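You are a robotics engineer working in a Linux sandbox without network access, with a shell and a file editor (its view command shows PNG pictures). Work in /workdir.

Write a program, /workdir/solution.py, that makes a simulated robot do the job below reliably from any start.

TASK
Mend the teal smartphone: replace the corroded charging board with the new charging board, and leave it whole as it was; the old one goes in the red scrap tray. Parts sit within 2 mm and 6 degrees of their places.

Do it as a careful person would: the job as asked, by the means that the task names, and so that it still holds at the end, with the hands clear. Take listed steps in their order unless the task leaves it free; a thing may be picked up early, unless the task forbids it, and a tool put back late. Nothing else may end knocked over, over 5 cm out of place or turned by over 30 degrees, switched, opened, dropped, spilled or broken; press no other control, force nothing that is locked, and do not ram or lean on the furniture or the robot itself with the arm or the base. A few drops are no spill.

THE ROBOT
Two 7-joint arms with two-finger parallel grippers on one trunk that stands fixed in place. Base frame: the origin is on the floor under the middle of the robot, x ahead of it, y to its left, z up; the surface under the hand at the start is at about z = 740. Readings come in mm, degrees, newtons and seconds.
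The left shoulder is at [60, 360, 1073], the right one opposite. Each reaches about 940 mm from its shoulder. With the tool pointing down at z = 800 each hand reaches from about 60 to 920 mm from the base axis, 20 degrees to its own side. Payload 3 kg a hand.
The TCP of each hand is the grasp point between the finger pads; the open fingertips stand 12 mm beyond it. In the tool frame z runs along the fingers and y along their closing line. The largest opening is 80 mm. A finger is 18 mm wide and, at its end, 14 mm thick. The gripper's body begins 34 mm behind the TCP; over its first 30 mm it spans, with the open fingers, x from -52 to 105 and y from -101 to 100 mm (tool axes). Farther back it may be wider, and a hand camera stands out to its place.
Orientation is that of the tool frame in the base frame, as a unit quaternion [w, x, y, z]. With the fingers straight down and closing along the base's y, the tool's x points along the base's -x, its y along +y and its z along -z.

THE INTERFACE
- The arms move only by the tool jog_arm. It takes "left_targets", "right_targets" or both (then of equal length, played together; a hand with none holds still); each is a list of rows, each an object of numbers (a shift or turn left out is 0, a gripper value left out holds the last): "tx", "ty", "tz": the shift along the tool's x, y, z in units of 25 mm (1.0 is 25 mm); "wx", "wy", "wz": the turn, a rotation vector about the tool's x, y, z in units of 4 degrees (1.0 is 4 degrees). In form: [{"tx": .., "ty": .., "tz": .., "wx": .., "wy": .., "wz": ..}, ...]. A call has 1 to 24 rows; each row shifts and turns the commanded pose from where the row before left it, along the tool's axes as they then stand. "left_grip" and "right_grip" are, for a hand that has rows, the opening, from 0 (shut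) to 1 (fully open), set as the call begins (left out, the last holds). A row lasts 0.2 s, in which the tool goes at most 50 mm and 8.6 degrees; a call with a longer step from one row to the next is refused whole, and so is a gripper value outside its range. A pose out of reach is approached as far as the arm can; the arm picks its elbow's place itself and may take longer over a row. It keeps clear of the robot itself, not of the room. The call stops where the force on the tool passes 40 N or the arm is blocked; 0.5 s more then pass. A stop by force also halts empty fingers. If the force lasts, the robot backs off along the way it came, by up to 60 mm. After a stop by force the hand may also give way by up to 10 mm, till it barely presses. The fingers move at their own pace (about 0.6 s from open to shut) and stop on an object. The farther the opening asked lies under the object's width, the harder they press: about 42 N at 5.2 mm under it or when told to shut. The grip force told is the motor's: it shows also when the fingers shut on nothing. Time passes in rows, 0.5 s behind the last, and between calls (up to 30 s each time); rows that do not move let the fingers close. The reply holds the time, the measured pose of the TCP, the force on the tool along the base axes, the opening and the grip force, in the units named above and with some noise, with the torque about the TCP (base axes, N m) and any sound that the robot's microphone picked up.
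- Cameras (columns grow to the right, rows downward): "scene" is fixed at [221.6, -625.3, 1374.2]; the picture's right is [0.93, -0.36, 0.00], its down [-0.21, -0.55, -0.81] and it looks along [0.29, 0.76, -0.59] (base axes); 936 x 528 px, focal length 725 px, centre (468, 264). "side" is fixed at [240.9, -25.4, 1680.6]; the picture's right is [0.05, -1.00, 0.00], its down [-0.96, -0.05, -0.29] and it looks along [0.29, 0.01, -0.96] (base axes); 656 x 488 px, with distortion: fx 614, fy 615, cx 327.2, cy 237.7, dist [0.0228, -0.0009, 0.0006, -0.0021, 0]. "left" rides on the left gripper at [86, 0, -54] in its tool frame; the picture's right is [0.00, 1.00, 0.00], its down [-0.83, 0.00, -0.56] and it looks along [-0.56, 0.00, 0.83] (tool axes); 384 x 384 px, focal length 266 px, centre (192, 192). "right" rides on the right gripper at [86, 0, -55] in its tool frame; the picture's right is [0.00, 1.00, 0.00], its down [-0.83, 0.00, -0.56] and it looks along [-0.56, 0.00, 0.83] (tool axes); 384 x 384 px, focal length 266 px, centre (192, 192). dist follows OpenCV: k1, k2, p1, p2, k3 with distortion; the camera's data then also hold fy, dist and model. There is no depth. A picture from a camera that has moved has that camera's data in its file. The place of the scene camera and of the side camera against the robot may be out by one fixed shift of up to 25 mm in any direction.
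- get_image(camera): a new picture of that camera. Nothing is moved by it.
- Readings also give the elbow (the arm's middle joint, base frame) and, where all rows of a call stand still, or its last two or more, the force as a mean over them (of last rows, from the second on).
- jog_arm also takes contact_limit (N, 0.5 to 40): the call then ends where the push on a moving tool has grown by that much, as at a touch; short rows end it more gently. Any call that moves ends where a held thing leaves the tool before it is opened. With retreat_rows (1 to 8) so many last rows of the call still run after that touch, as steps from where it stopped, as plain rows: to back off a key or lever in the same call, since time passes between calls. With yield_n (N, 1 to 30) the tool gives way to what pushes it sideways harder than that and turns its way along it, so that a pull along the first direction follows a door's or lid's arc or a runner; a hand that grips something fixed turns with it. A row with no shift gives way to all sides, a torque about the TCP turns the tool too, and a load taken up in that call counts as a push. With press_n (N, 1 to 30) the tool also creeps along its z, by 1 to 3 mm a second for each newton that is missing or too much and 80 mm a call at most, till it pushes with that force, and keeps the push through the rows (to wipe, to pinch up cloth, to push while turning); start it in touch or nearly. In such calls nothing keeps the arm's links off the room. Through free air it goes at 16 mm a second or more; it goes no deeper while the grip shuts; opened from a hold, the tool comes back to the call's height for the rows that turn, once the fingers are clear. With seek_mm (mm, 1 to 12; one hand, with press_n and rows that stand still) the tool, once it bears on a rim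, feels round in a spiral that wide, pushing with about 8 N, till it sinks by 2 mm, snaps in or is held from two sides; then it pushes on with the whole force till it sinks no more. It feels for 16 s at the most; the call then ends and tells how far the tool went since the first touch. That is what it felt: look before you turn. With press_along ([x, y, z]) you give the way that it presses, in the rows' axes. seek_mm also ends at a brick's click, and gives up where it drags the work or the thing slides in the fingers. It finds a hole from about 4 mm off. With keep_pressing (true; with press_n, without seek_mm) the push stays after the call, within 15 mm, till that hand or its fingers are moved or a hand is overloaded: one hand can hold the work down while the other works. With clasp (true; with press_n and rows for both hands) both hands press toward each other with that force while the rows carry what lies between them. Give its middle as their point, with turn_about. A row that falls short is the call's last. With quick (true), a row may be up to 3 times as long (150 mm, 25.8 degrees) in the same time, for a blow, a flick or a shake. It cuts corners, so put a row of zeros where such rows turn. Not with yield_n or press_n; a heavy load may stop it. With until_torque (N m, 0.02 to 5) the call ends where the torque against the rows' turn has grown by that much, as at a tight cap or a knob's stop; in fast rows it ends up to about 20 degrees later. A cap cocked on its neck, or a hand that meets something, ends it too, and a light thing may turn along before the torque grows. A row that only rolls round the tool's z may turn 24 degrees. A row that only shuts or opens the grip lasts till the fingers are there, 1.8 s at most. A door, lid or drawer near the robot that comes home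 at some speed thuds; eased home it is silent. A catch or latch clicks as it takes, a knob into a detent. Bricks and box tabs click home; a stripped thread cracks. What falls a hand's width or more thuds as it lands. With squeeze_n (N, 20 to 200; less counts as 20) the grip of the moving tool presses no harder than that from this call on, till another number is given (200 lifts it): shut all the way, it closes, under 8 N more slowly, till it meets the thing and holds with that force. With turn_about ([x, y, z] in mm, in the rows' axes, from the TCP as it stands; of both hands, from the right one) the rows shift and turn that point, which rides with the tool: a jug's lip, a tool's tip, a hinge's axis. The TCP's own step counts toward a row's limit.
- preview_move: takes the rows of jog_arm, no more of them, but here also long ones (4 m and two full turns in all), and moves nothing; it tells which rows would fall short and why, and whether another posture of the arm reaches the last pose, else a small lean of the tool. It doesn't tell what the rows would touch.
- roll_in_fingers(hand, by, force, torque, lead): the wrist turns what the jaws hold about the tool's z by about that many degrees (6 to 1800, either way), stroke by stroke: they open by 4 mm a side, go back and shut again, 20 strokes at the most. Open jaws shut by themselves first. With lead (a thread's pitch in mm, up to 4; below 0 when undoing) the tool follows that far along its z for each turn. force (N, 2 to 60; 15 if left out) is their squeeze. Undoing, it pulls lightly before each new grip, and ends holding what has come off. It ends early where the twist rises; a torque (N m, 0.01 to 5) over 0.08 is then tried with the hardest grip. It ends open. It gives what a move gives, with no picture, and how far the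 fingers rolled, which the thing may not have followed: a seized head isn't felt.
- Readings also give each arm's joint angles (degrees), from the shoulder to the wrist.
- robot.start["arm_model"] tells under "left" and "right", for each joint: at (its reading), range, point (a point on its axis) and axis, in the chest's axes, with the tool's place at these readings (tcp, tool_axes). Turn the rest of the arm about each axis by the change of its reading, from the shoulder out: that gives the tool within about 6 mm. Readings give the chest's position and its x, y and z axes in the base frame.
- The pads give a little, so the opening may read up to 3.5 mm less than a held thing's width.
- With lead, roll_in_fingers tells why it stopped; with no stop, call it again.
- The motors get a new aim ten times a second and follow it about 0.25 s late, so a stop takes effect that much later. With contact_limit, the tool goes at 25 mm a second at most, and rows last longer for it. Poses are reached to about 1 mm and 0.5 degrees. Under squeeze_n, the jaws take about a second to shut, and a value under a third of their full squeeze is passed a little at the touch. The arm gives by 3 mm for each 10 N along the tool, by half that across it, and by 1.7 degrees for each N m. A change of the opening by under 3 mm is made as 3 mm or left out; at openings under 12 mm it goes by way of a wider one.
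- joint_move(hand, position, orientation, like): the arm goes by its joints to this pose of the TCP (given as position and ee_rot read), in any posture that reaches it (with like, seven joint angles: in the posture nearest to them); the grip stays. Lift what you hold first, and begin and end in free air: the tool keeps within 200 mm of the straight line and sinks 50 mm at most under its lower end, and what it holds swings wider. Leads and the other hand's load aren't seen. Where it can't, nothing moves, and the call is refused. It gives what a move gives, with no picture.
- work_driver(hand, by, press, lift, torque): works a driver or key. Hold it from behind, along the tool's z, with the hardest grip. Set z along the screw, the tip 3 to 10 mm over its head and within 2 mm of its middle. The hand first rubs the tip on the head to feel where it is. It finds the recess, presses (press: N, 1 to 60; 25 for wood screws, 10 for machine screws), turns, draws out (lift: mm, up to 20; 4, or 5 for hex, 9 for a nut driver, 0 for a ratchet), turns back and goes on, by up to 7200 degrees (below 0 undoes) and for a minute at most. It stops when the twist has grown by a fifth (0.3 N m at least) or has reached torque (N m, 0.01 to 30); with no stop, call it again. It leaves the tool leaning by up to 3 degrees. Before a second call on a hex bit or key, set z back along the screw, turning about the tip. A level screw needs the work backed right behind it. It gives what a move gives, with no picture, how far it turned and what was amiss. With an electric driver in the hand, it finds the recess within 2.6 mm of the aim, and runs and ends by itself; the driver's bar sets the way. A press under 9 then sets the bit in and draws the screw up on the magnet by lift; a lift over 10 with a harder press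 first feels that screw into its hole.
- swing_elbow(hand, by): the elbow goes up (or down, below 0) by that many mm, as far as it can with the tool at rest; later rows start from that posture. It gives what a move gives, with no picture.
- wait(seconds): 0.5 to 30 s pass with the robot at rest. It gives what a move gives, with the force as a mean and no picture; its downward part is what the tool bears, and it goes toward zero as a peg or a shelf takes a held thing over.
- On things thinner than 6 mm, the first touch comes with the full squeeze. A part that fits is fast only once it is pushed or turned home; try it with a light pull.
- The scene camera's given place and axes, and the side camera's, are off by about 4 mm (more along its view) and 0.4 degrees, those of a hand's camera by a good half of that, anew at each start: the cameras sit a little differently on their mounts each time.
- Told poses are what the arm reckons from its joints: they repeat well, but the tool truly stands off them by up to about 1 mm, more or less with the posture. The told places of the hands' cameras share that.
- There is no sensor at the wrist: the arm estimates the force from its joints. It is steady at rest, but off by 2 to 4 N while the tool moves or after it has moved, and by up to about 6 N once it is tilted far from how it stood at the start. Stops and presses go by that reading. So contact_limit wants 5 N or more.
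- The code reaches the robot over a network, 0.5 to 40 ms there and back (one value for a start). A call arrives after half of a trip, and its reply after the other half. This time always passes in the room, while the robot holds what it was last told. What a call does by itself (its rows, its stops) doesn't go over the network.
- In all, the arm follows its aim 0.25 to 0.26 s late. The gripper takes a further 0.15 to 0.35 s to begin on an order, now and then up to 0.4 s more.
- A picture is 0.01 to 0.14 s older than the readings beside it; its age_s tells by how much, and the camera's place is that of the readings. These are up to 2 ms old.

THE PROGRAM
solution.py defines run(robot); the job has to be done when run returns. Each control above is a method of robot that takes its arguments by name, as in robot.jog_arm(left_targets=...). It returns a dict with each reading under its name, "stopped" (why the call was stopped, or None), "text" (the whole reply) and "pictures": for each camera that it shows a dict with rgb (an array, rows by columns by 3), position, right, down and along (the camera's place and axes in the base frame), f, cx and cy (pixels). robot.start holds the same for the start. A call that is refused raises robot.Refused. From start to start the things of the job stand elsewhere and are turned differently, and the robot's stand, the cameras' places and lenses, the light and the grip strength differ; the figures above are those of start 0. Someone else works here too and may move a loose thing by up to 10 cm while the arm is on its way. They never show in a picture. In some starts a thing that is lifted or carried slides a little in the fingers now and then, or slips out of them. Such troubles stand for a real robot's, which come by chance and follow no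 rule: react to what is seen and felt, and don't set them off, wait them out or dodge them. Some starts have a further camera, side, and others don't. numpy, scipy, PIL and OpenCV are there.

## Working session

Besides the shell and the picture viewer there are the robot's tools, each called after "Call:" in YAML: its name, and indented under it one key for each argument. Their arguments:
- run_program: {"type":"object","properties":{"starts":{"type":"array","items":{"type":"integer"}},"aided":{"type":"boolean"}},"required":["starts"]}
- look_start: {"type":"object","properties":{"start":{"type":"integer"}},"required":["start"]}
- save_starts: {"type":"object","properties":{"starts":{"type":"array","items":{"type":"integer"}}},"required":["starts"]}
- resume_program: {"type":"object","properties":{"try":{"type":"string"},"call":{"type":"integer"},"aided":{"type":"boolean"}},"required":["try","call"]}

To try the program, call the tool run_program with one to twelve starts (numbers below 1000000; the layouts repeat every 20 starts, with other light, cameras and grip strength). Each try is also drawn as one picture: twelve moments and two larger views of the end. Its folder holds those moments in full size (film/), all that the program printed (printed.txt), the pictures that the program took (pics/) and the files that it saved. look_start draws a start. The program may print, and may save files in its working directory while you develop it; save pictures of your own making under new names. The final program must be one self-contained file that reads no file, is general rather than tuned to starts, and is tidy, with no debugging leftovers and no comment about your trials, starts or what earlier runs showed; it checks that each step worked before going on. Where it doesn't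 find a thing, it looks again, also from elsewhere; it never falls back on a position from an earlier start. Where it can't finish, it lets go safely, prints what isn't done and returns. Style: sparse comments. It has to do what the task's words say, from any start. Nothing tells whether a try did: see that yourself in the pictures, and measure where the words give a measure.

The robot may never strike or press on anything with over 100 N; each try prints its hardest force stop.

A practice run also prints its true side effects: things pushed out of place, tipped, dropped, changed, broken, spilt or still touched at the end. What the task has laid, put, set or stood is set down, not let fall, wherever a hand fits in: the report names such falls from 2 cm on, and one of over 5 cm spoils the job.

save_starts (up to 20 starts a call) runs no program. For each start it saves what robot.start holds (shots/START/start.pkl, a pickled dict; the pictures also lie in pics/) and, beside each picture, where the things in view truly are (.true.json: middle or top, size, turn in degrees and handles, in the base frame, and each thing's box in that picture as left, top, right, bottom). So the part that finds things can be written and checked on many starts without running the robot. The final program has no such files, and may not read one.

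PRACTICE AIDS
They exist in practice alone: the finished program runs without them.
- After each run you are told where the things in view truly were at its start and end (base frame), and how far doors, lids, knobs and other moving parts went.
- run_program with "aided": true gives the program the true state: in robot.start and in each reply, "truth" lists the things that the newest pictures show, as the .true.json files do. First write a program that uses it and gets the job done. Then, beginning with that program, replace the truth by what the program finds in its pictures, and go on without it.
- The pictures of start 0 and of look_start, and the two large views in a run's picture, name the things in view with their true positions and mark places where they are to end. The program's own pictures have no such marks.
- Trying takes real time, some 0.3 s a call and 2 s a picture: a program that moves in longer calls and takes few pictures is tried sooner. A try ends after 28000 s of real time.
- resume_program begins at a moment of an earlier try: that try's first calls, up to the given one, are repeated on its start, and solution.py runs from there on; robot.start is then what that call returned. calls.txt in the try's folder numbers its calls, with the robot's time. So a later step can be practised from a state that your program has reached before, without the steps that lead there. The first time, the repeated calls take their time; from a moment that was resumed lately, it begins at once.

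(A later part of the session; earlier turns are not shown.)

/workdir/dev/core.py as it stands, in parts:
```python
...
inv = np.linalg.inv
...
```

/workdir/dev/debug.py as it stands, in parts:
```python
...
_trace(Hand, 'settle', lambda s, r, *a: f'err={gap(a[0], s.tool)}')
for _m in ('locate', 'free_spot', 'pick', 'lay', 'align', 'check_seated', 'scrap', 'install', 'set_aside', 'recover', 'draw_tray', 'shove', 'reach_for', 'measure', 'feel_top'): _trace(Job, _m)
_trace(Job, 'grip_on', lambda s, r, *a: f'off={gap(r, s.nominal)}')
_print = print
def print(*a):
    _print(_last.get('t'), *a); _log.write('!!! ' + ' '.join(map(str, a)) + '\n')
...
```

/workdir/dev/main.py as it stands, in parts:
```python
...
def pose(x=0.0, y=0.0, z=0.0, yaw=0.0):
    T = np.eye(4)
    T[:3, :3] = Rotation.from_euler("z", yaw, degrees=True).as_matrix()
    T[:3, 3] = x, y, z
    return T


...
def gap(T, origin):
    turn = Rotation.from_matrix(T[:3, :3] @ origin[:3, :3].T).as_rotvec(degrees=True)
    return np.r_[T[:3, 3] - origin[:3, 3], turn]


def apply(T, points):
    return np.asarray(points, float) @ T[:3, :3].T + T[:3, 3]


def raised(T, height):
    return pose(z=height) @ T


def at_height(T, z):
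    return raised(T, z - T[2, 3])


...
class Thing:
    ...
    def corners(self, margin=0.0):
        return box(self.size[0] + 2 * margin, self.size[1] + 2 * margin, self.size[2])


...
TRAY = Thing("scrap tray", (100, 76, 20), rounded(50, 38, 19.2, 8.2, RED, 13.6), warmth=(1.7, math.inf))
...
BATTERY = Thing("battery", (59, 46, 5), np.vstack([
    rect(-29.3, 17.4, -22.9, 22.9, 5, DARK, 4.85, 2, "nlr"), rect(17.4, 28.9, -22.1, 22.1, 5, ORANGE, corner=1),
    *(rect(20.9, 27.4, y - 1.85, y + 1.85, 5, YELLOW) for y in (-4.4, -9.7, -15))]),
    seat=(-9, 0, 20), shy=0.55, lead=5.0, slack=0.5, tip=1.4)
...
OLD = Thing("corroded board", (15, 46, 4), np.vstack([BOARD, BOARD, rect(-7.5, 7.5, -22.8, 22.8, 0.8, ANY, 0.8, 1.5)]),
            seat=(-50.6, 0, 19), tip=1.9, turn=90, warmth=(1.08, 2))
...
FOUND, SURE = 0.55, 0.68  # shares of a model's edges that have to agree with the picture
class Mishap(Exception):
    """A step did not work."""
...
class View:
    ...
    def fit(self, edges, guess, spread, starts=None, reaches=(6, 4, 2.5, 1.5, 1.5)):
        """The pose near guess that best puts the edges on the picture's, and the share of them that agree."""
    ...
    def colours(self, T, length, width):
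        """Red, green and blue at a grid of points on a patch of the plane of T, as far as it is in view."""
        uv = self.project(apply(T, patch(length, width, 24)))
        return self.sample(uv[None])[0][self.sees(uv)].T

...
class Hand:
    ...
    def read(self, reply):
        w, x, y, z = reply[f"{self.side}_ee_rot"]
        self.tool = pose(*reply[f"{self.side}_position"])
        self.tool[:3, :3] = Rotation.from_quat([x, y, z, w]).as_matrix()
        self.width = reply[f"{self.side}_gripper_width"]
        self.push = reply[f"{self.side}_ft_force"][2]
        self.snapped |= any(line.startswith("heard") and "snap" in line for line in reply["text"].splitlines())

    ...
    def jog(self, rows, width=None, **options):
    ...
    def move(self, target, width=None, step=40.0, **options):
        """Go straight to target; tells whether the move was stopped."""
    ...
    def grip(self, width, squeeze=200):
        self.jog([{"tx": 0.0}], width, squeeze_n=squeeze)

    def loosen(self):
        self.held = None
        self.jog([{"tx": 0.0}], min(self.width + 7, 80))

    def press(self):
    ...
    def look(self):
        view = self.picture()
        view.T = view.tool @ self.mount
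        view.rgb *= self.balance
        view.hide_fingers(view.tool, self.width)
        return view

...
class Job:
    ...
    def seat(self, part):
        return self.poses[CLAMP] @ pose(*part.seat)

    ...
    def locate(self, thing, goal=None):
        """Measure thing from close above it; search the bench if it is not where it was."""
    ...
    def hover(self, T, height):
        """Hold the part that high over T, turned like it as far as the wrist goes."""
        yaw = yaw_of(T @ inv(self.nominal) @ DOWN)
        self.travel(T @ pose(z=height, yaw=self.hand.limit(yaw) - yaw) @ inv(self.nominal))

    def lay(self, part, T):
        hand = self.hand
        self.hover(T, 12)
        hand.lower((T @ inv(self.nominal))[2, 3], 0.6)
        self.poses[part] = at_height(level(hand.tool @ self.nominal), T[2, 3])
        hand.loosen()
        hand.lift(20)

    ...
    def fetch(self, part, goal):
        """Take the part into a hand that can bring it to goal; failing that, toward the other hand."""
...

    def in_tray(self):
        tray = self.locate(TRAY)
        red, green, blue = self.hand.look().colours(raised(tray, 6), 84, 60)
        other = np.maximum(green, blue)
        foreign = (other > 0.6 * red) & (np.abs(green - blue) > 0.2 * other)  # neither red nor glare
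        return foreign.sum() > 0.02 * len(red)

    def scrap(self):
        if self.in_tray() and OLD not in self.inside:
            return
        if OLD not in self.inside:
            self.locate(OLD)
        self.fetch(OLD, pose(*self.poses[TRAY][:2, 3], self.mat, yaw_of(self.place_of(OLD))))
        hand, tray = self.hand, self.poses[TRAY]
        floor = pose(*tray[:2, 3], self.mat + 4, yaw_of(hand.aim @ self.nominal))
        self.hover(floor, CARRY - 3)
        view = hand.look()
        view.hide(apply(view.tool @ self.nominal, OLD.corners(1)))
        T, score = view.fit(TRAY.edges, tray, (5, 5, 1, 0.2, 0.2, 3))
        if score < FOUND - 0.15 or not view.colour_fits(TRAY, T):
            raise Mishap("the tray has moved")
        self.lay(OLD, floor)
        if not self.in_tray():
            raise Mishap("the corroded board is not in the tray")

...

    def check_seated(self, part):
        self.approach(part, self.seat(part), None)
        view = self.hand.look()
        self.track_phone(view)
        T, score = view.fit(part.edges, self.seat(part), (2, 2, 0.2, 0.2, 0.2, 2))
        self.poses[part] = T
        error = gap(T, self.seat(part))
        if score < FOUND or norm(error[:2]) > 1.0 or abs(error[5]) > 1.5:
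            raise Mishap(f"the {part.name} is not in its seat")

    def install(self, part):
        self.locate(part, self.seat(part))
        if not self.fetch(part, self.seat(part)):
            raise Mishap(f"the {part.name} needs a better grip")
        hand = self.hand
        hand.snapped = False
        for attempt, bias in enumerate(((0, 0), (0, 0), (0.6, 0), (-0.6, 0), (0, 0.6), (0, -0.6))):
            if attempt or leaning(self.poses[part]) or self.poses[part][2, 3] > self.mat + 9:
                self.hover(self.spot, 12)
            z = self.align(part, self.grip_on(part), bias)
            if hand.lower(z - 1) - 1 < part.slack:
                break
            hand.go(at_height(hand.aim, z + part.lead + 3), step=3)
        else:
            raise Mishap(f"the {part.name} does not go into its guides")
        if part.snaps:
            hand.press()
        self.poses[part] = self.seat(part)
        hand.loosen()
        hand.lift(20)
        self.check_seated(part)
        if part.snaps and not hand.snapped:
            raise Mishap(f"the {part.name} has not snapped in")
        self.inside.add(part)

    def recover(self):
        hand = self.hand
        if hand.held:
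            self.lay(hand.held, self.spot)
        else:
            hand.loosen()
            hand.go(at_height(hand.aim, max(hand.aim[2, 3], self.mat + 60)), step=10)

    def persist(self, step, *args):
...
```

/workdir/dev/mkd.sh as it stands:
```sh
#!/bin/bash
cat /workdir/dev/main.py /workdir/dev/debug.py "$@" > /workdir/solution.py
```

Call:
run_program:
  starts: [46,43,47,50,51,54,55,56]

```text
start 46: the program ran to its end; ended at 397 s after 384 calls; force stops 0; side effects: none; picture: runs/031_start46/film.png
truly, at the start (base frame, mm): new charging board middle [580.0, 5.0, 755.0], turned -90.0 degrees; teal housing middle [630.0, 140.0, 768.0], turned -90.0 degrees; mend scrap top [662.0, -2.0, 750.0], turned 163.0 degrees; red scrap tray middle [662.0, -2.0, 756.0], turned 163.0 degrees; cream job board middle [600.0, 140.0, 759.0], turned -90.0 degrees; clamped smartphone middle [630.0, 140.0, 758.0], turned -90.0 degrees
truly, at the end (base frame, mm): new charging board middle [579.0, 142.0, 767.0], turned -90.0 degrees; teal housing middle [629.0, 141.0, 768.0], turned -90.0 degrees; corroded charging board middle [663.0, -2.0, 752.0], turned -90.0 degrees; mend scrap top [662.0, -2.0, 750.0], turned 163.0 degrees
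INJECT housing f=0.22
34.5 slipped; trying again
73.5 the housing slipped out; trying again
INJECT new board f=0.15
206.2 slipped; trying again
INJECT battery f=0.35
306.4 slipped; trying again
390.2 The phone is mended.
sounds ['pop', 'pop', 'snap', 'snap']

start 43: the program ran to its end; ended at 422 s after 398 calls; force stops 0; side effects: none; picture: runs/031_start43/film.png
truly, at the start (base frame, mm): new charging board middle [580.0, -45.0, 755.0], turned -90.0 degrees; teal housing middle [630.0, 90.0, 768.0], turned -90.0 degrees; mend scrap top [601.0, -140.0, 750.0], turned -109.0 degrees; red scrap tray middle [601.0, -140.0, 756.0], turned -109.0 degrees; clamped smartphone middle [630.0, 90.0, 758.0], turned -90.0 degrees; cream job board middle [600.0, 90.0, 759.0], turned -90.0 degrees; smartphone leaflet middle [886.0, 156.0, 873.0], turned -91.0 degrees
truly, at the end (base frame, mm): new charging board middle [580.0, 90.0, 767.0], turned -90.0 degrees; teal housing middle [631.0, 90.0, 768.0], turned -90.0 degrees; corroded charging board middle [590.0, -106.0, 761.0], turned -86.0 degrees; mend scrap top [601.0, -140.0, 750.0], turned -109.0 degrees
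INJECT housing f=0.76
41.6 slipped; trying again
INJECT corroded board f=0.80
122.9 slipped; trying again
INJECT battery f=0.58
211.2 slipped; trying again
292.1 the housing needs a better grip; trying again
INJECT housing f=0.68
318.2 slipped; trying again
361.4 the housing needs a better grip; trying again
414.6 The phone is mended.
sounds ['pop', 'pop', 'snap', 'snap']

start 47: the program ran to its end; ended at 463 s after 449 calls; force stops 0; side effects: none; picture: runs/031_start47/film.png
truly, at the start (base frame, mm): new charging board middle [530.0, 5.0, 755.0], turned -90.0 degrees; teal housing middle [580.0, 140.0, 768.0], turned -90.0 degrees; mend scrap top [615.0, 8.0, 750.0], turned 20.0 degrees; clamped smartphone middle [580.0, 140.0, 758.0], turned -90.0 degrees; cream job board middle [550.0, 140.0, 759.0], turned -90.0 degrees; smartphone leaflet middle [832.0, 219.0, 873.0], turned -92.0 degrees; red scrap tray middle [615.0, 8.0, 756.0], turned 20.0 degrees
truly, at the end (base frame, mm): new charging board middle [530.0, 140.0, 767.0], turned -90.0 degrees; teal housing middle [580.0, 140.0, 768.0], turned -90.0 degrees; corroded charging board middle [616.0, 9.0, 752.0], turned -120.0 degrees; mend scrap top [615.0, 8.0, 750.0], turned 20.0 degrees
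INJECT corroded board f=0.30
106.1 slipped; trying again
INJECT battery f=0.23
280.6 slipped; trying again
305.1 the battery slipped out; trying again
INJECT housing f=0.67
382.5 slipped; trying again
411.2 the housing needs a better grip; trying again
456.7 The phone is mended.
sounds ['pop', 'pop', 'snap', 'snap']

start 50: the program ran to its end; ended at 379 s after 349 calls; force stops 0; side effects: none; picture: runs/031_start50/film.png
truly, at the start (base frame, mm): new charging board middle [530.0, -95.0, 755.0], turned -90.0 degrees; teal housing middle [580.0, 40.0, 768.0], turned -90.0 degrees; mend scrap top [519.0, -183.0, 750.0], turned -163.0 degrees; red scrap tray middle [519.0, -183.0, 756.0], turned -163.0 degrees; clamped smartphone middle [580.0, 40.0, 758.0], turned -90.0 degrees; cream job board middle [550.0, 40.0, 759.0], turned -90.0 degrees; smartphone leaflet middle [853.0, 27.0, 873.0], turned -95.0 degrees
truly, at the end (base frame, mm): new charging board middle [530.0, 41.0, 767.0], turned -90.0 degrees; teal housing middle [580.0, 41.0, 768.0], turned -90.0 degrees; corroded charging board middle [520.0, -184.0, 752.0], turned -109.0 degrees; mend scrap top [519.0, -183.0, 750.0], turned -163.0 degrees; red scrap tray middle [519.0, -183.0, 756.0], turned -163.0 degrees; white usb lead middle [637.0, 653.0, 742.0]
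INJECT housing f=0.38
38.0 slipped; trying again
INJECT corroded board f=0.17
162.3 slipped; trying again
305.0 the battery slipped out; trying again
371.8 The phone is mended.
sounds ['pop', 'pop', 'snap', 'snap']

start 51: the program ran to its end; ended at 542 s after 510 calls; force stops 1, the hardest at 40 N; side effects: none; picture: runs/031_start51/film.png
truly, at the start (base frame, mm): new charging board middle [530.0, 55.0, 755.0], turned -90.0 degrees; teal housing middle [580.0, 190.0, 768.0], turned -90.0 degrees; mend scrap top [605.0, -55.0, 750.0], turned -90.0 degrees; red scrap tray middle [605.0, -55.0, 756.0], turned -90.0 degrees; cream job board middle [550.0, 190.0, 759.0], turned -90.0 degrees; clamped smartphone middle [580.0, 190.0, 758.0], turned -90.0 degrees; smartphone leaflet middle [838.0, 106.0, 873.0], turned -92.0 degrees
truly, at the end (base frame, mm): new charging board middle [530.0, 188.0, 767.0], turned -90.0 degrees; teal housing middle [580.0, 189.0, 768.0], turned -90.0 degrees; corroded charging board middle [604.0, -54.0, 752.0], turned -90.0 degrees; mend scrap top [605.0, -55.0, 750.0], turned -90.0 degrees; cream job board middle [550.0, 190.0, 759.0], turned -90.0 degrees; clamped smartphone middle [580.0, 189.0, 758.0], turned -90.0 degrees
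INJECT housing f=0.73
37.5 slipped; trying again
INJECT corroded board f=0.22
115.3 slipped; trying again
INJECT battery f=0.70
254.4 slipped; trying again
285.9 the battery needs a better grip; trying again
351.4 the housing needs a better grip; trying again
INJECT housing f=0.39
380.1 slipped; trying again
420.7 the housing needs a better grip; trying again
460.2 the housing needs a better grip; trying again
535.2 The phone is mended.
sounds ['pop', 'pop', 'snap', 'snap']

start 54: the program ran to its end; ended at 336 s after 325 calls; force stops 0; side effects: none; picture: runs/031_start54/film.png
truly, at the start (base frame, mm): new charging board middle [630.0, -95.0, 755.0], turned -90.0 degrees; teal housing middle [680.0, 40.0, 768.0], turned -90.0 degrees; mend scrap top [714.0, -120.0, 750.0], turned -76.0 degrees; cream job board middle [650.0, 40.0, 759.0], turned -90.0 degrees; clamped smartphone middle [680.0, 40.0, 758.0], turned -90.0 degrees; red scrap tray middle [714.0, -120.0, 756.0], turned -76.0 degrees
truly, at the end (base frame, mm): new charging board middle [630.0, 42.0, 767.0], turned -90.0 degrees; teal housing middle [680.0, 42.0, 768.0], turned -90.0 degrees; corroded charging board middle [715.0, -120.0, 752.0], turned -90.0 degrees; mend scrap top [714.0, -120.0, 750.0], turned -76.0 degrees
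INJECT battery f=0.60
235.3 slipped; trying again
330.1 The phone is mended.
sounds ['pop', 'pop', 'snap', 'snap']

start 55: the program ran to its end; ended at 364 s after 339 calls; force stops 0; side effects: none; picture: runs/031_start55/film.png
truly, at the start (base frame, mm): new charging board middle [580.0, 55.0, 755.0], turned -90.0 degrees; teal housing middle [630.0, 190.0, 768.0], turned -90.0 degrees; mend scrap top [655.0, -55.0, 750.0], turned -90.0 degrees; red scrap tray middle [655.0, -55.0, 756.0], turned -90.0 degrees; clamped smartphone middle [630.0, 190.0, 758.0], turned -90.0 degrees; cream job board middle [600.0, 190.0, 759.0], turned -90.0 degrees; smartphone leaflet middle [888.0, 244.0, 873.0], turned -86.0 degrees
truly, at the end (base frame, mm): new charging board middle [579.0, 191.0, 767.0], turned -90.0 degrees; teal housing middle [630.0, 191.0, 768.0], turned -90.0 degrees; corroded charging board middle [657.0, -56.0, 752.0], turned -89.0 degrees; mend scrap top [655.0, -55.0, 750.0], turned -90.0 degrees; cream job board middle [600.0, 190.0, 759.0], turned -90.0 degrees
INJECT corroded board f=0.58
115.7 slipped; trying again
INJECT new board f=0.62
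189.9 slipped; trying again
356.5 The phone is mended.
sounds ['pop', 'pop', 'snap', 'snap']

start 56: the program ran to its end; ended at 479 s after 450 calls; force stops 0; side effects: none; picture: runs/031_start56/film.png
truly, at the start (base frame, mm): new charging board middle [530.0, 5.0, 755.0], turned -90.0 degrees; teal housing middle [580.0, 140.0, 768.0], turned -90.0 degrees; mend scrap top [605.0, -105.0, 750.0], turned -90.0 degrees; red scrap tray middle [605.0, -105.0, 756.0], turned -90.0 degrees; clamped smartphone middle [580.0, 140.0, 758.0], turned -90.0 degrees; cream job board middle [550.0, 140.0, 759.0], turned -90.0 degrees; smartphone leaflet middle [845.0, 188.0, 873.0], turned -91.0 degrees
truly, at the end (base frame, mm): new charging board middle [530.0, 140.0, 767.0], turned -90.0 degrees; teal housing middle [580.0, 140.0, 768.0], turned -90.0 degrees; corroded charging board middle [605.0, -105.0, 752.0], turned -90.0 degrees; mend scrap top [605.0, -105.0, 750.0], turned -90.0 degrees
INJECT housing f=0.62
42.7 slipped; trying again
INJECT battery f=0.30
111.2 slipped; trying again
INJECT corroded board f=0.67
205.8 slipped; trying again
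355.1 the battery slipped out; trying again
INJECT battery f=0.77
375.7 slipped; trying again
472.0 The phone is mended.
sounds ['pop', 'pop', 'snap', 'snap']
```

```bash
cd /workdir; for s in 46 47 50 56; do echo == $s; grep -v "pic\|measure\|settle" runs/031_start$s/log.txt | grep -B6 "slipped out" | cut -c1-235; done; echo == 51; grep -v "pic\|measure\|settle" runs/031_start51/log.txt | grep -B6 -A3 "40 N" | cut -c1-235;  grep -v "pic\|measure\|settle\|lower\|grip 0\|changed by" runs/031_start51/log.txt | awk '$1>380 && $1<490' | cut -c1-200
```

```text
== 46
      lean score 0.97
64.0 #57 locate housing (629.6,140.3,764.7 y0.1 t0.0) -> (634.1,176.7,763.6 y-2.4 t32.3) 
64.0 #57 reach_for housing (629.6,140.3,764.7 y0.1 t0.0) -> [(634.1,176.7,763.6 y-2.4 t32.3) (681.1,179.8,775.3 y-2.3 t21.5) span60 open67 plain=False clear=True] 
66.4 #59 grip 67 -> None w=66.6 z=799.1
69.0 #61 lower 775.27 0.60 [ 0.   -0.37 -0.93] -> -0.27 F=2.2
70.6 #62 grip 0 200 -> None w=59.2 z=775.0
!!! the housing slipped out; trying again
== 47
292.0 #272 free_spot battery [] -> (440.6,98.8,746.7 y0.3 t0.0) 
      lean score 0.99
293.7 #274 locate battery (571.4,141.4,766.7 y0.3 t0.0) -> (475.3,180.3,751.8 y-7.0 t11.2) 
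293.7 #274 reach_for battery (571.4,141.4,766.7 y0.3 t0.0) -> [(475.3,180.3,751.8 y-7.0 t11.2) (472.7,180.6,764.9 y-7.0 t11.2) span46 open58 plain=True clear=True] 
300.5 #281 lower 764.91 0.60 [ 0.19 -0.03 -0.98] -> 0.49 F=0.5
302.2 #282 grip 0 200 -> None w=45.0 z=765.2
!!! the battery slipped out; trying again
== 50
295.3 #262 install speaker -> None 
296.5 #264 locate battery (572.2,42.0,765.8 y0.2 t0.0) -> (444.8,91.9,745.6 y-0.2 t0.0) 
297.4 #266 locate battery (572.2,42.0,765.8 y0.2 t0.0) -> (445.0,91.8,745.6 y-0.2 t0.0) 
297.4 #266 reach_for battery (572.2,42.0,765.8 y0.2 t0.0) -> [(445.0,91.8,745.6 y-0.2 t0.0) (445.0,91.8,759.0 y-0.2 t0.0) span46 open58 plain=True clear=True] 
301.8 #270 lower 758.98 0.60 [ 0.  0. -1.] -> 0.22 F=1.3
303.6 #271 grip 0 200 -> None w=44.8 z=759.2
!!! the battery slipped out; trying again
== 56
345.8 #315 locate battery (570.6,139.4,766.8 y-0.3 t0.0) -> (581.4,256.2,746.4 y-0.2 t0.0) 
346.8 #317 locate battery (570.6,139.4,766.8 y-0.3 t0.0) -> (581.4,256.6,746.6 y-0.2 t0.0) 
346.8 #317 reach_for battery (570.6,139.4,766.8 y-0.3 t0.0) -> [(581.4,256.6,746.6 y-0.2 t0.0) (581.4,256.6,760.0 y-0.2 t0.0) span46 open58 plain=True clear=True] 
350.6 #320 lower 759.95 0.60 [ 0.  0. -1.] -> 0.55 F=-0.8
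352.2 #321 grip 0 200 -> None w=44.9 z=760.4
353.8 #323 grip_on battery -> (-0.7,-0.0,14.6 y-0.1 t0.4) off=[-0.66 -0.01  1.19 -0.06  0.42 -0.07]
!!! the battery slipped out; trying again
== 51
381.9 #345 recover  -> None 
384.0 #347 locate scrap tray -> (605.7,-55.8,745.8 y89.7 t0.0) 
386.0 #349 locate phone -> (580.1,188.9,746.6 y-0.2 t0.0) 
388.5 #353 locate housing (580.1,188.9,764.6 y-0.2 t0.0) -> (589.9,251.8,753.2 y-1.0 t11.9) 
394.1 #359 free_spot housing [] -> (629.8,78.7,746.6 y-0.2 t0.0) 
395.6 #361 locate housing (580.1,188.9,764.6 y-0.2 t0.0) -> (589.8,251.6,753.3 y-1.1 t12.0) 
409.1 #370 shove housing (589.8,251.6,753.3 y-1.1 t12.0) [24.   -0.44 -0.  ] (514.8,253.0,760.1 y-1.1 t0.0) -> None 
412.2 #375 locate housing (580.1,188.9,764.6 y-0.2 t0.0) -> (616.6,253.4,752.5 y-1.3 t10.0) 
412.2 #375 reach_for housing (580.1,188.9,764.6 y-0.2 t0.0) -> [(616.6,253.4,752.5 y-1.3 t10.0) (664.0,255.2,769.2 y-1.3 t10.0) span60 open72 plain=False clear=True] 
430.4 #387 lay housing (629.8,78.7,746.6 y-0.2 t0.0) -> None 
430.4 #387 recover  -> None 
433.4 #390 locate scrap tray -> (605.5,-55.6,745.8 y-90.3 t0.0) 
435.4 #392 locate phone -> (580.4,188.8,746.9 y-0.1 t0.0) 
436.8 #394 locate housing (580.4,188.8,764.9 y-0.1 t0.0) -> (628.6,80.2,746.9 y0.1 t0.0) 
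438.6 #398 locate housing (580.4,188.8,764.9 y-0.1 t0.0) -> (597.1,99.6,746.6 y1.3 t0.0) 
449.5 #405 shove housing (597.1,99.6,746.6 y1.3 t0.0) [35.99  0.79  0.  ] (522.1,98.0,760.1 y1.3 t0.0) -> None 
452.5 #410 locate housing (580.4,188.8,764.9 y-0.1 t0.0) -> (635.8,100.0,746.4 y1.0 t0.0) 
452.5 #410 reach_for housing (580.4,188.8,764.9 y-0.1 t0.0) -> [(635.8,100.0,746.4 y1.0 t0.0) (682.9,100.9,760.4 y1.0 t0.0) span60 open72 plain=False clear=True] 
468.8 #422 lay housing (628.6,80.2,746.9 y0.1 t0.0) -> None 
468.8 #422 recover  -> None 
471.2 #425 locate scrap tray -> (605.4,-55.7,745.6 y-90.3 t0.0) 
473.2 #427 locate phone -> (580.3,188.9,746.8 y-0.1 t0.0) 
474.6 #429 locate housing (580.3,188.9,764.8 y-0.1 t0.0) -> (627.7,76.4,746.8 y0.3 t0.0) 
475.5 #431 locate housing (580.3,188.9,764.8 y-0.1 t0.0) -> (627.8,76.6,746.5 y0.3 t0.0) 
475.5 #431 reach_for housing (580.3,188.9,764.8 y-0.1 t0.0) -> [(627.8,76.6,746.5 y0.3 t0.0) (627.8,76.6,760.5 y0.3 t0.0) span60 open72 plain=True clear=True] 
481.7 #436 grip_on housing -> (-0.5,-0.0,14.1 y0.2 t0.6) off=[-0.54 -0.04  0.13  0.57 -0.04  0.18]
```

```bash
cd /workdir; grep -B12 "battery slipped" runs/031_start50/log.txt | tail -4 | cut -c1-235;  grep -B3 "battery slipped" runs/031_start56/log.txt | cut -c1-235; grep -n "passed" runs/031_start51/log.txt | cut -c1-200; grep -B8 -A6 "passed" runs/031_start51/log.txt | cut -c1-200;  awk 'BEGIN{a=0} /stopped=stopped/ && !/changed by|left the tool/ {print FILENAME, $0}' runs/03[01]_*/log.txt | cut -c1-260; cat runs/031_start51/printed.txt | tail -3;  ls runs/031_start51; grep -n -i "40\b" runs/031_start51/calls.txt | head -5 | cut -c1-200
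```

```text
301.8 #270 lower 758.98 0.60 [ 0.  0. -1.] -> 0.22 F=1.3
303.6 #271 grip 0 200 -> None w=44.8 z=759.2
305.0    [] stopped=stopped in row 5 (left hand): the held thing left the tool; the commanded pose is now the measured one z=770.5 F=[1.0, 0.2, 1.3] w=34.8
!!! the battery slipped out; trying again
      pic74 fit battery [(582.2,256.8,758.1 y-0.1 t0.0) 0.99] d=[ 0.67 -0.01 -1.19  0.06  0.42  0.07]
353.8 #323 grip_on battery -> (-0.7,-0.0,14.6 y-0.1 t0.4) off=[-0.66 -0.01  1.19 -0.06  0.42 -0.07]
355.1    [] stopped=stopped in row 3 (left hand): the held thing left the tool; the commanded pose is now the measured one z=793.7 F=[0.1, 0.6, -1.5] w=13.9
!!! the battery slipped out; trying again
165:210.5    [] stopped=stopped in row 1 (left hand): the force on the tool passed its limit at 40 N (the readings are from after the stop); the commanded pose is now the measured one z=778.5 F=[0.1, 
199.2 #172 pick new board (529.3,189.2,765.5 y-0.1 t0.0) -> True 
      pic46 fit new board [(530.2,53.7,765.9 y-0.4 t0.0) 0.90] d=[ 0.04  0.22  0.21  0.01  0.28 -0.12]
199.2 #173 grip_on new board -> (0.2,0.0,13.7 y-89.9 t0.3) off=[ 0.22  0.04 -0.21  0.28  0.    0.12]
      pic47 fit phone [(580.1,188.8,746.3 y-0.1 t0.0) 1.00] d=[ 0.23 -0.26 -0.22  0.03  0.03  0.05]
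207.9 #184 settle (529.5,189.0,785.7 y-90.0 t0.1) 0.30 -> None err=[ 0.21  0.04  0.82  0.08 -0.02 -0.15]
      pic48 fit phone [(579.8,188.9,746.1 y-0.1 t0.0) 0.99] d=[-0.27  0.13 -0.19  0.01  0.04 -0.02]
207.9 #185 align new board (0.2,0.0,13.7 y-89.9 t0.3) [0 0] -> 778.54 
209.4 #186 lower 777.54 -> 0.86 F=4.1
210.5    [] stopped=stopped in row 1 (left hand): the force on the tool passed its limit at 40 N (the readings are from after the stop); the commanded pose is now the measured one z=778.5 F=[0.1, -0.2
      pic49 fit phone [(579.9,189.0,746.0 y-0.1 t0.0) 0.99] d=[ 0.12  0.03 -0.09  0.01  0.03 -0.01]
      pic49 fit new board [(529.2,188.7,765.0 y-0.0 t0.0) 0.90] d=[-0.17 -0.35 -0.01  0.02  0.01  0.08]
212.6 #190 check_seated new board -> None 
212.6 #190 install new board -> None 
      pic50 find speaker [(460.7,217.4,745.9 y-0.1 t1.5) 0.94]
      pic50 fit speaker [(461.0,217.4,745.7 y-0.1 t3.5) 0.96] d=[ 0.33 -0.01 -0.2  -0.13 -1.94  0.03]
runs/030_start46/log.txt 466.8    [] stopped=stopped in row 4 (left hand): the force on the tool passed its limit at 40 N (the readings are from after the stop); the commanded pose is now the measured one z=778.5 F=[-0.4, 1.2, 4.9] w=59.2
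runs/031_start51/log.txt 210.5    [] stopped=stopped in row 1 (left hand): the force on the tool passed its limit at 40 N (the readings are from after the stop); the commanded pose is now the measured one z=778.5 F=[0.1, -0.2, 0.8] w=20.2
460.2 the housing needs a better grip; trying again
535.2 The phone is mended.
sounds ['pop', 'pop', 'snap', 'snap']
calls.txt
film
film.png
log.txt
pics
printed.txt
solution.py
views.pkl
40:40 39.5 s jog_arm
140:140 164.5 s jog_arm
240:240 265.6 s get_image
305:305 340.9 s jog_arm
306:306 340.9 s get_image
```

```bash
cd /workdir; grep -B3 -A1 "passed" runs/029_start45/log.txt | cut -c1-200; python3 - <<'E'
import glob,re,collections
N=collections.Counter(); 
for f in sorted(glob.glob('runs/0[23]*_start*/log.txt')):
    L=open(f).read().split('\n'); grip=None; low=None; off=None
    for i,l in enumerate(L):
        if ' lower ' in l: low0=l.split('->')[1]
        if re.search(r' grip 0 (20|200)? ?->',l) and 'w=0.0' not in l: grip=l; low=low0; off=None; w=float(re.search(r'w=([\d.]+)',l)[1]); N[(round(w/4),' 20 ' in l)]+=1
        if ' grip_on ' in l: off=l.split('off=')[1]
        if 'left the tool' in l: print(f[5:16],l.split()[0],re.search(r'row \d+',l)[0],l.split(' z=')[1][:5],'|',grip.split('grip')[0].split()[0],grip.split('grip')[1],'|',low,'|',off)
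print(sorted(N.items()))
E
```

```text
118.2 #97 pick battery (621.8,139.7,766.0 y0.2 t0.0) -> True 
123.8    [] stopped=stopped in row 8 (left hand): the force on the tool changed by as much as was asked; the commanded pose now lies on the row's line, as far along as the tool got z=760.3 F=[-1.5, 0.
125.3 #102 lower 759.41 0.60 -> 0.59 F=2.7
126.5    [] stopped=stopped in row 1 (left hand): the force on the tool passed its limit at 40 N (the readings are from after the stop); the commanded pose is now the measured one z=758.2 F=[-1.8, 0.1
127.4 #104 lay battery (494.7,189.2,746.0 y0.2 t0.0) -> None 
022_start47 53.3 row 7 794.5 | 49.1  0 200 -> None w=45.0 z=779.8 |  0.24 F=0.5 | None
022_start57 60.5 row 5 793.6 | 56.7  0 200 -> None w=44.9 z=779.7 |  0.09 F=-0.1 | None
029_start52 77.8 row 7 764.1 | 70.6  0 20 -> None w=49.3 z=778.4 |  0.12 F=0.1 | None
029_start52 114.8 row 7 793.6 | 110.8  0 20 -> None w=13.0 z=779.4 |  0.30 F=0.3 | None
030_start46 384.6 row 10 793.7 | 379.5  0 200 -> None w=59.2 z=761.1 |  0.34 F=1.7 | None
030_start46 500.5 row 9 793.1 | 490.9  0 200 -> None w=59.6 z=779.0 |  0.26 F=1.0 | [0.42 0.03 0.25 0.23 0.05 0.27]
030_start52 374.8 row 4 770.7 | 359.0  0 200 -> None w=49.0 z=759.7 |  0.30 F=-0.1 | [-1.04  0.    1.11  0.12 -3.22  0.13]
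031_start46 73.5 row 5 827.3 | 70.6  0 200 -> None w=59.2 z=775.0 |  -0.27 F=2.2 | None
031_start47 305.1 row 1 797.0 | 302.2  0 200 -> None w=45.0 z=765.2 |  0.49 F=0.5 | None
031_start50 305.0 row 5 770.5 | 303.6  0 200 -> None w=44.8 z=759.2 |  0.22 F=1.3 | None
031_start56 355.1 row 3 793.7 | 352.2  0 200 -> None w=44.9 z=760.4 |  0.55 F=-0.8 | [-0.66 -0.01  1.19 -0.06  0.42 -0.07]
[((0, False), 2), ((3, True), 95), ((4, True), 2), ((11, False), 77), ((11, True), 23), ((12, False), 59), ((12, True), 23), ((14, False), 2), ((15, False), 99), ((15, True), 26)]
```

```bash
cd /workdir/dev; python3 - <<'E'
s=open('main.py').read()
def rep(a,b,n=1):
    global s
    assert s.count(a)==n,(a,s.count(a))
    s=s.replace(a,b)
def between(a,b,new):
    global s
    i=s.index(a); j=s.index(b,i)
    s=s[:i]+new+s[j:]
rep("""        self.jog([{"tx": 0.0}], min(self.width + 7, 80))
""","""        self.move(at_height(self.aim, max(self.aim[2, 3], self.tool[2, 3])), min(self.width + 7, 80))
""")
between("    def in_tray(self):","        self.fetch(OLD,",'''    def tray_holds_something(self):
        tray = self.locate(TRAY)
        red, green, blue = self.hand.look().colours(raised(tray, 6), 84, 60)
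        other = np.maximum(green, blue)
        foreign = (other > 0.6 * red) & (np.abs(green - blue) > 0.2 * other)  # neither red nor glare
        return foreign.sum() > 0.02 * len(red)

    def scrapped(self):
        filled = self.tray_holds_something()
        if OLD in self.inside:
            return False
        try:
            T = self.locate(OLD)
        except Mishap:
            if filled:
                return True  # it lies face down
            raise
        return (np.abs(apply(inv(self.poses[TRAY]) @ T, OLD.corners())) < (49, 37, 20)).all()

    def scrap(self):
        if self.scrapped():
            return
''')
rep("        if not self.in_tray():\n","        if not self.scrapped():\n")
open('main.py','w').write(s)
E
cat > x4.py <<'E'

def _x(robot):
    job = Job(robot)
    steps = list(job.steps())
    for st in steps[:5]: job.persist(*st[1:])
    for rep in range(2):
      for tip, sq in ((1.4, 200), (2.0, 200), (2.6, 200), (3.2, 200), (0.7, 200), (1.4, 20), (2.6, 20)):
        BATTERY.tip = tip; hand = job.hand
        _g = Hand.grip
        Hand.grip = lambda s, w, squeeze=200: _g(s, w, sq)
        out = []
        try:
            job.locate(BATTERY); T = job.poses[BATTERY]
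            job.fetch(BATTERY, job.seat(BATTERY))
            def off():
                v = hand.look(); P, sc = v.fit(BATTERY.edges, v.tool @ job.nominal, (4, 4, 3, 8, 8, 2)); return gap(inv(v.tool) @ P, job.nominal)[[2, 3, 4]]
            out.append(off())
            for k in range(2):
                job.hover(pose(0, 40) @ job.spot, 12); job.hover(job.spot, 12); out.append(off())
            job.lay(BATTERY, job.spot)
        except Mishap as m:
            out.append(str(m)); job.recover()
        Hand.grip = _g
        _print(tip, sq, hand.hold, *out)
_run = _x
E
cd ..; bash dev/mkd.sh dev/x4.py
```

```text
(no output)
```

Call:
run_program:
  starts: [54,56]

```text
start 54: the program ran to its end; ended at 472 s after 475 calls; force stops 0; side effects: none; picture: runs/032_start54/film.png
truly, at the start (base frame, mm): new charging board middle [630.0, -95.0, 755.0], turned -90.0 degrees; teal housing middle [680.0, 40.0, 768.0], turned -90.0 degrees; mend scrap top [714.0, -120.0, 750.0], turned -76.0 degrees; cream job board middle [650.0, 40.0, 759.0], turned -90.0 degrees; clamped smartphone middle [680.0, 40.0, 758.0], turned -90.0 degrees; red scrap tray middle [714.0, -120.0, 756.0], turned -76.0 degrees
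truly, at the end (base frame, mm): new charging board middle [630.0, -95.0, 755.0], turned -90.0 degrees; black battery pack middle [554.0, 86.0, 748.0], turned -91.0 degrees; black speaker unit middle [635.0, 40.0, 768.0], turned -90.0 degrees; teal housing middle [663.0, 148.0, 751.0], turned -90.0 degrees; corroded charging board middle [630.0, 40.0, 767.0], turned -90.0 degrees; mend scrap top [714.0, -120.0, 750.0], turned -76.0 degrees; cream job board middle [650.0, 40.0, 759.0], turned -90.0 degrees; clamped smartphone middle [680.0, 40.0, 758.0], turned -90.0 degrees; red scrap tray middle [714.0, -120.0, 756.0], turned -76.0 degrees; smartphone leaflet middle [952.0, -38.0, 873.0], turned -97.0 degrees
1.4 200 44.9 [ 0.64 -0.02 -0.31] [ 0.59  0.08 -0.32] [ 0.59  0.02 -0.25]
2.0 200 44.9 [ 0.72  0.11 -0.1 ] [ 0.71  0.05 -0.23] [ 0.72  0.28 -0.19]
2.6 200 44.9 [-0.31 -0.18 -0.12] [-0.26 -0.06 -0.19] [-0.24 -0.02 -0.19]
3.2 200 44.9 [ 0.68 -0.26 -0.34] [ 0.65 -0.25 -0.3 ] [ 0.68 -0.27 -0.31]
0.7 200 44.9 [ 0.51  0.31 -0.24] [ 0.54  0.32 -0.19] [ 0.56  0.34 -0.28]
1.4 20 45.2 [ 0.91  0.17 -0.15] [ 0.96  0.27 -0.24] [ 0.93  0.16 -0.11]
2.6 20 44.9 [ 0.43  0.28 -0.32] [ 0.37  0.39 -0.24] [ 0.38  0.34 -0.29]
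1.4 200 44.9 [-0.2   0.28 -0.28] [-0.21  0.21 -0.2 ] [-0.18  0.24 -0.21]
2.0 200 44.9 [-0.05  0.12 -0.28] [-0.01  0.18 -0.24] [-0.04  0.12 -0.22]
2.6 200 44.9 [-0.18 -0.05 -0.2 ] [-0.15  0.18 -0.17] [-0.1   0.16 -0.26]
3.2 200 44.9 [-0.03  0.22 -0.22] [-0.05  0.12 -0.25] [-0.05  0.21 -0.2 ]
0.7 200 44.9 [ 0.57  0.26 -0.14] [ 0.59  0.1  -0.13] [ 0.6  -0.08 -0.13]
1.4 20 45.2 [ 0.24  0.19 -0.22] [ 0.18  0.18 -0.21] [ 0.29  0.07 -0.16]
2.6 20 44.9 [ 0.67  0.32 -0.37] [ 0.68  0.08 -0.25] [ 0.71  0.14 -0.24]
sounds ['pop']

start 56: the program ran to its end; ended at 458 s after 458 calls; force stops 0; side effects: none; picture: runs/032_start56/film.png
truly, at the start (base frame, mm): new charging board middle [530.0, 5.0, 755.0], turned -90.0 degrees; teal housing middle [580.0, 140.0, 768.0], turned -90.0 degrees; mend scrap top [605.0, -105.0, 750.0], turned -90.0 degrees; red scrap tray middle [605.0, -105.0, 756.0], turned -90.0 degrees; clamped smartphone middle [580.0, 140.0, 758.0], turned -90.0 degrees; cream job board middle [550.0, 140.0, 759.0], turned -90.0 degrees; smartphone leaflet middle [845.0, 188.0, 873.0], turned -91.0 degrees
truly, at the end (base frame, mm): new charging board middle [530.0, 5.0, 755.0], turned -90.0 degrees; black battery pack middle [441.0, 212.0, 748.0], turned -90.0 degrees; black speaker unit middle [535.0, 140.0, 768.0], turned -90.0 degrees; teal housing middle [592.0, 254.0, 751.0], turned -90.0 degrees; mend scrap top [605.0, -105.0, 750.0], turned -90.0 degrees; cream job board middle [550.0, 140.0, 759.0], turned -90.0 degrees; clamped smartphone middle [580.0, 140.0, 758.0], turned -90.0 degrees; red scrap tray middle [605.0, -105.0, 756.0], turned -90.0 degrees; smartphone leaflet middle [845.0, 188.0, 873.0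], turned -91.0 degrees
1.4 200 44.9 [0.2  0.09 0.04] the battery slipped out
2.0 200 44.9 [1.05 0.3  0.1 ] [1.06 0.26 0.09] [1.06 0.26 0.07]
2.6 200 44.9 [0.99 0.1  0.1 ] [0.99 0.12 0.1 ] [0.98 0.12 0.11]
3.2 200 44.9 [0.47 0.13 0.1 ] [0.46 0.17 0.12] [0.45 0.15 0.11]
0.7 200 44.9 [0.54 0.26 0.14] [0.57 0.24 0.09] [0.57 0.2  0.08]
1.4 20 45.1 [ 1.12 -0.03  0.02] [ 1.11 -0.01  0.04] [1.12 0.   0.05]
2.6 20 45.1 [0.66 0.01 0.15] [0.68 0.02 0.11] [0.67 0.03 0.15]
1.4 200 44.9 [0.62 0.09 0.01] [0.62 0.12 0.03] the battery slipped out
2.0 200 44.9 [ 0.84 -0.62 -0.34] [ 0.8  -0.46 -0.2 ] [ 0.81 -0.46 -0.2 ]
2.6 200 44.9 [0.92 0.12 0.16] [0.92 0.16 0.14] [0.92 0.17 0.15]
3.2 200 44.9 [1.14 0.14 0.14] [1.14 0.19 0.15] [1.15 0.17 0.14]
0.7 200 44.9 [0.85 0.42 0.15] [0.84 0.43 0.15] [0.85 0.4  0.16]
1.4 20 45.1 [0.75 0.34 0.14] [0.76 0.36 0.14] [0.77 0.34 0.12]
2.6 20 45.1 [0.74 0.23 0.11] the battery slipped out
sounds ['pop']
```

```bash
cd /workdir/dev; python3 - <<'E'
s=open('main.py').read()
def rep(a,b,n=1):
    global s
    assert s.count(a)==n,(a,s.count(a))
    s=s.replace(a,b)
rep("""    def check_seated(self, part):""","""    def looks_seated(self, part):""")
rep("""        if score < FOUND or norm(error[:2]) > 1.0 or abs(error[5]) > 1.5:
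            raise Mishap(f"the {part.name} is not in its seat")
""","""        return score > FOUND and norm(error[:2]) < 1.0 and abs(error[5]) < 1.5
""")
rep("""        self.check_seated(part)
        if part.snaps and not hand.snapped:
            raise Mishap(f"the {part.name} has not snapped in")
""","""        if part.snaps and not hand.snapped:
            raise Mishap(f"the {part.name} has not snapped in")
        if not part.snaps and not self.looks_seated(part):
            raise Mishap(f"the {part.name} is not in its seat")
""")
open('main.py','w').write(s)
E
sed -i "s/'check_seated'/'looks_seated'/" debug.py; cp main.py main_033.py; cd ..; bash dev/mkd.sh
```

```text
(no output)
```

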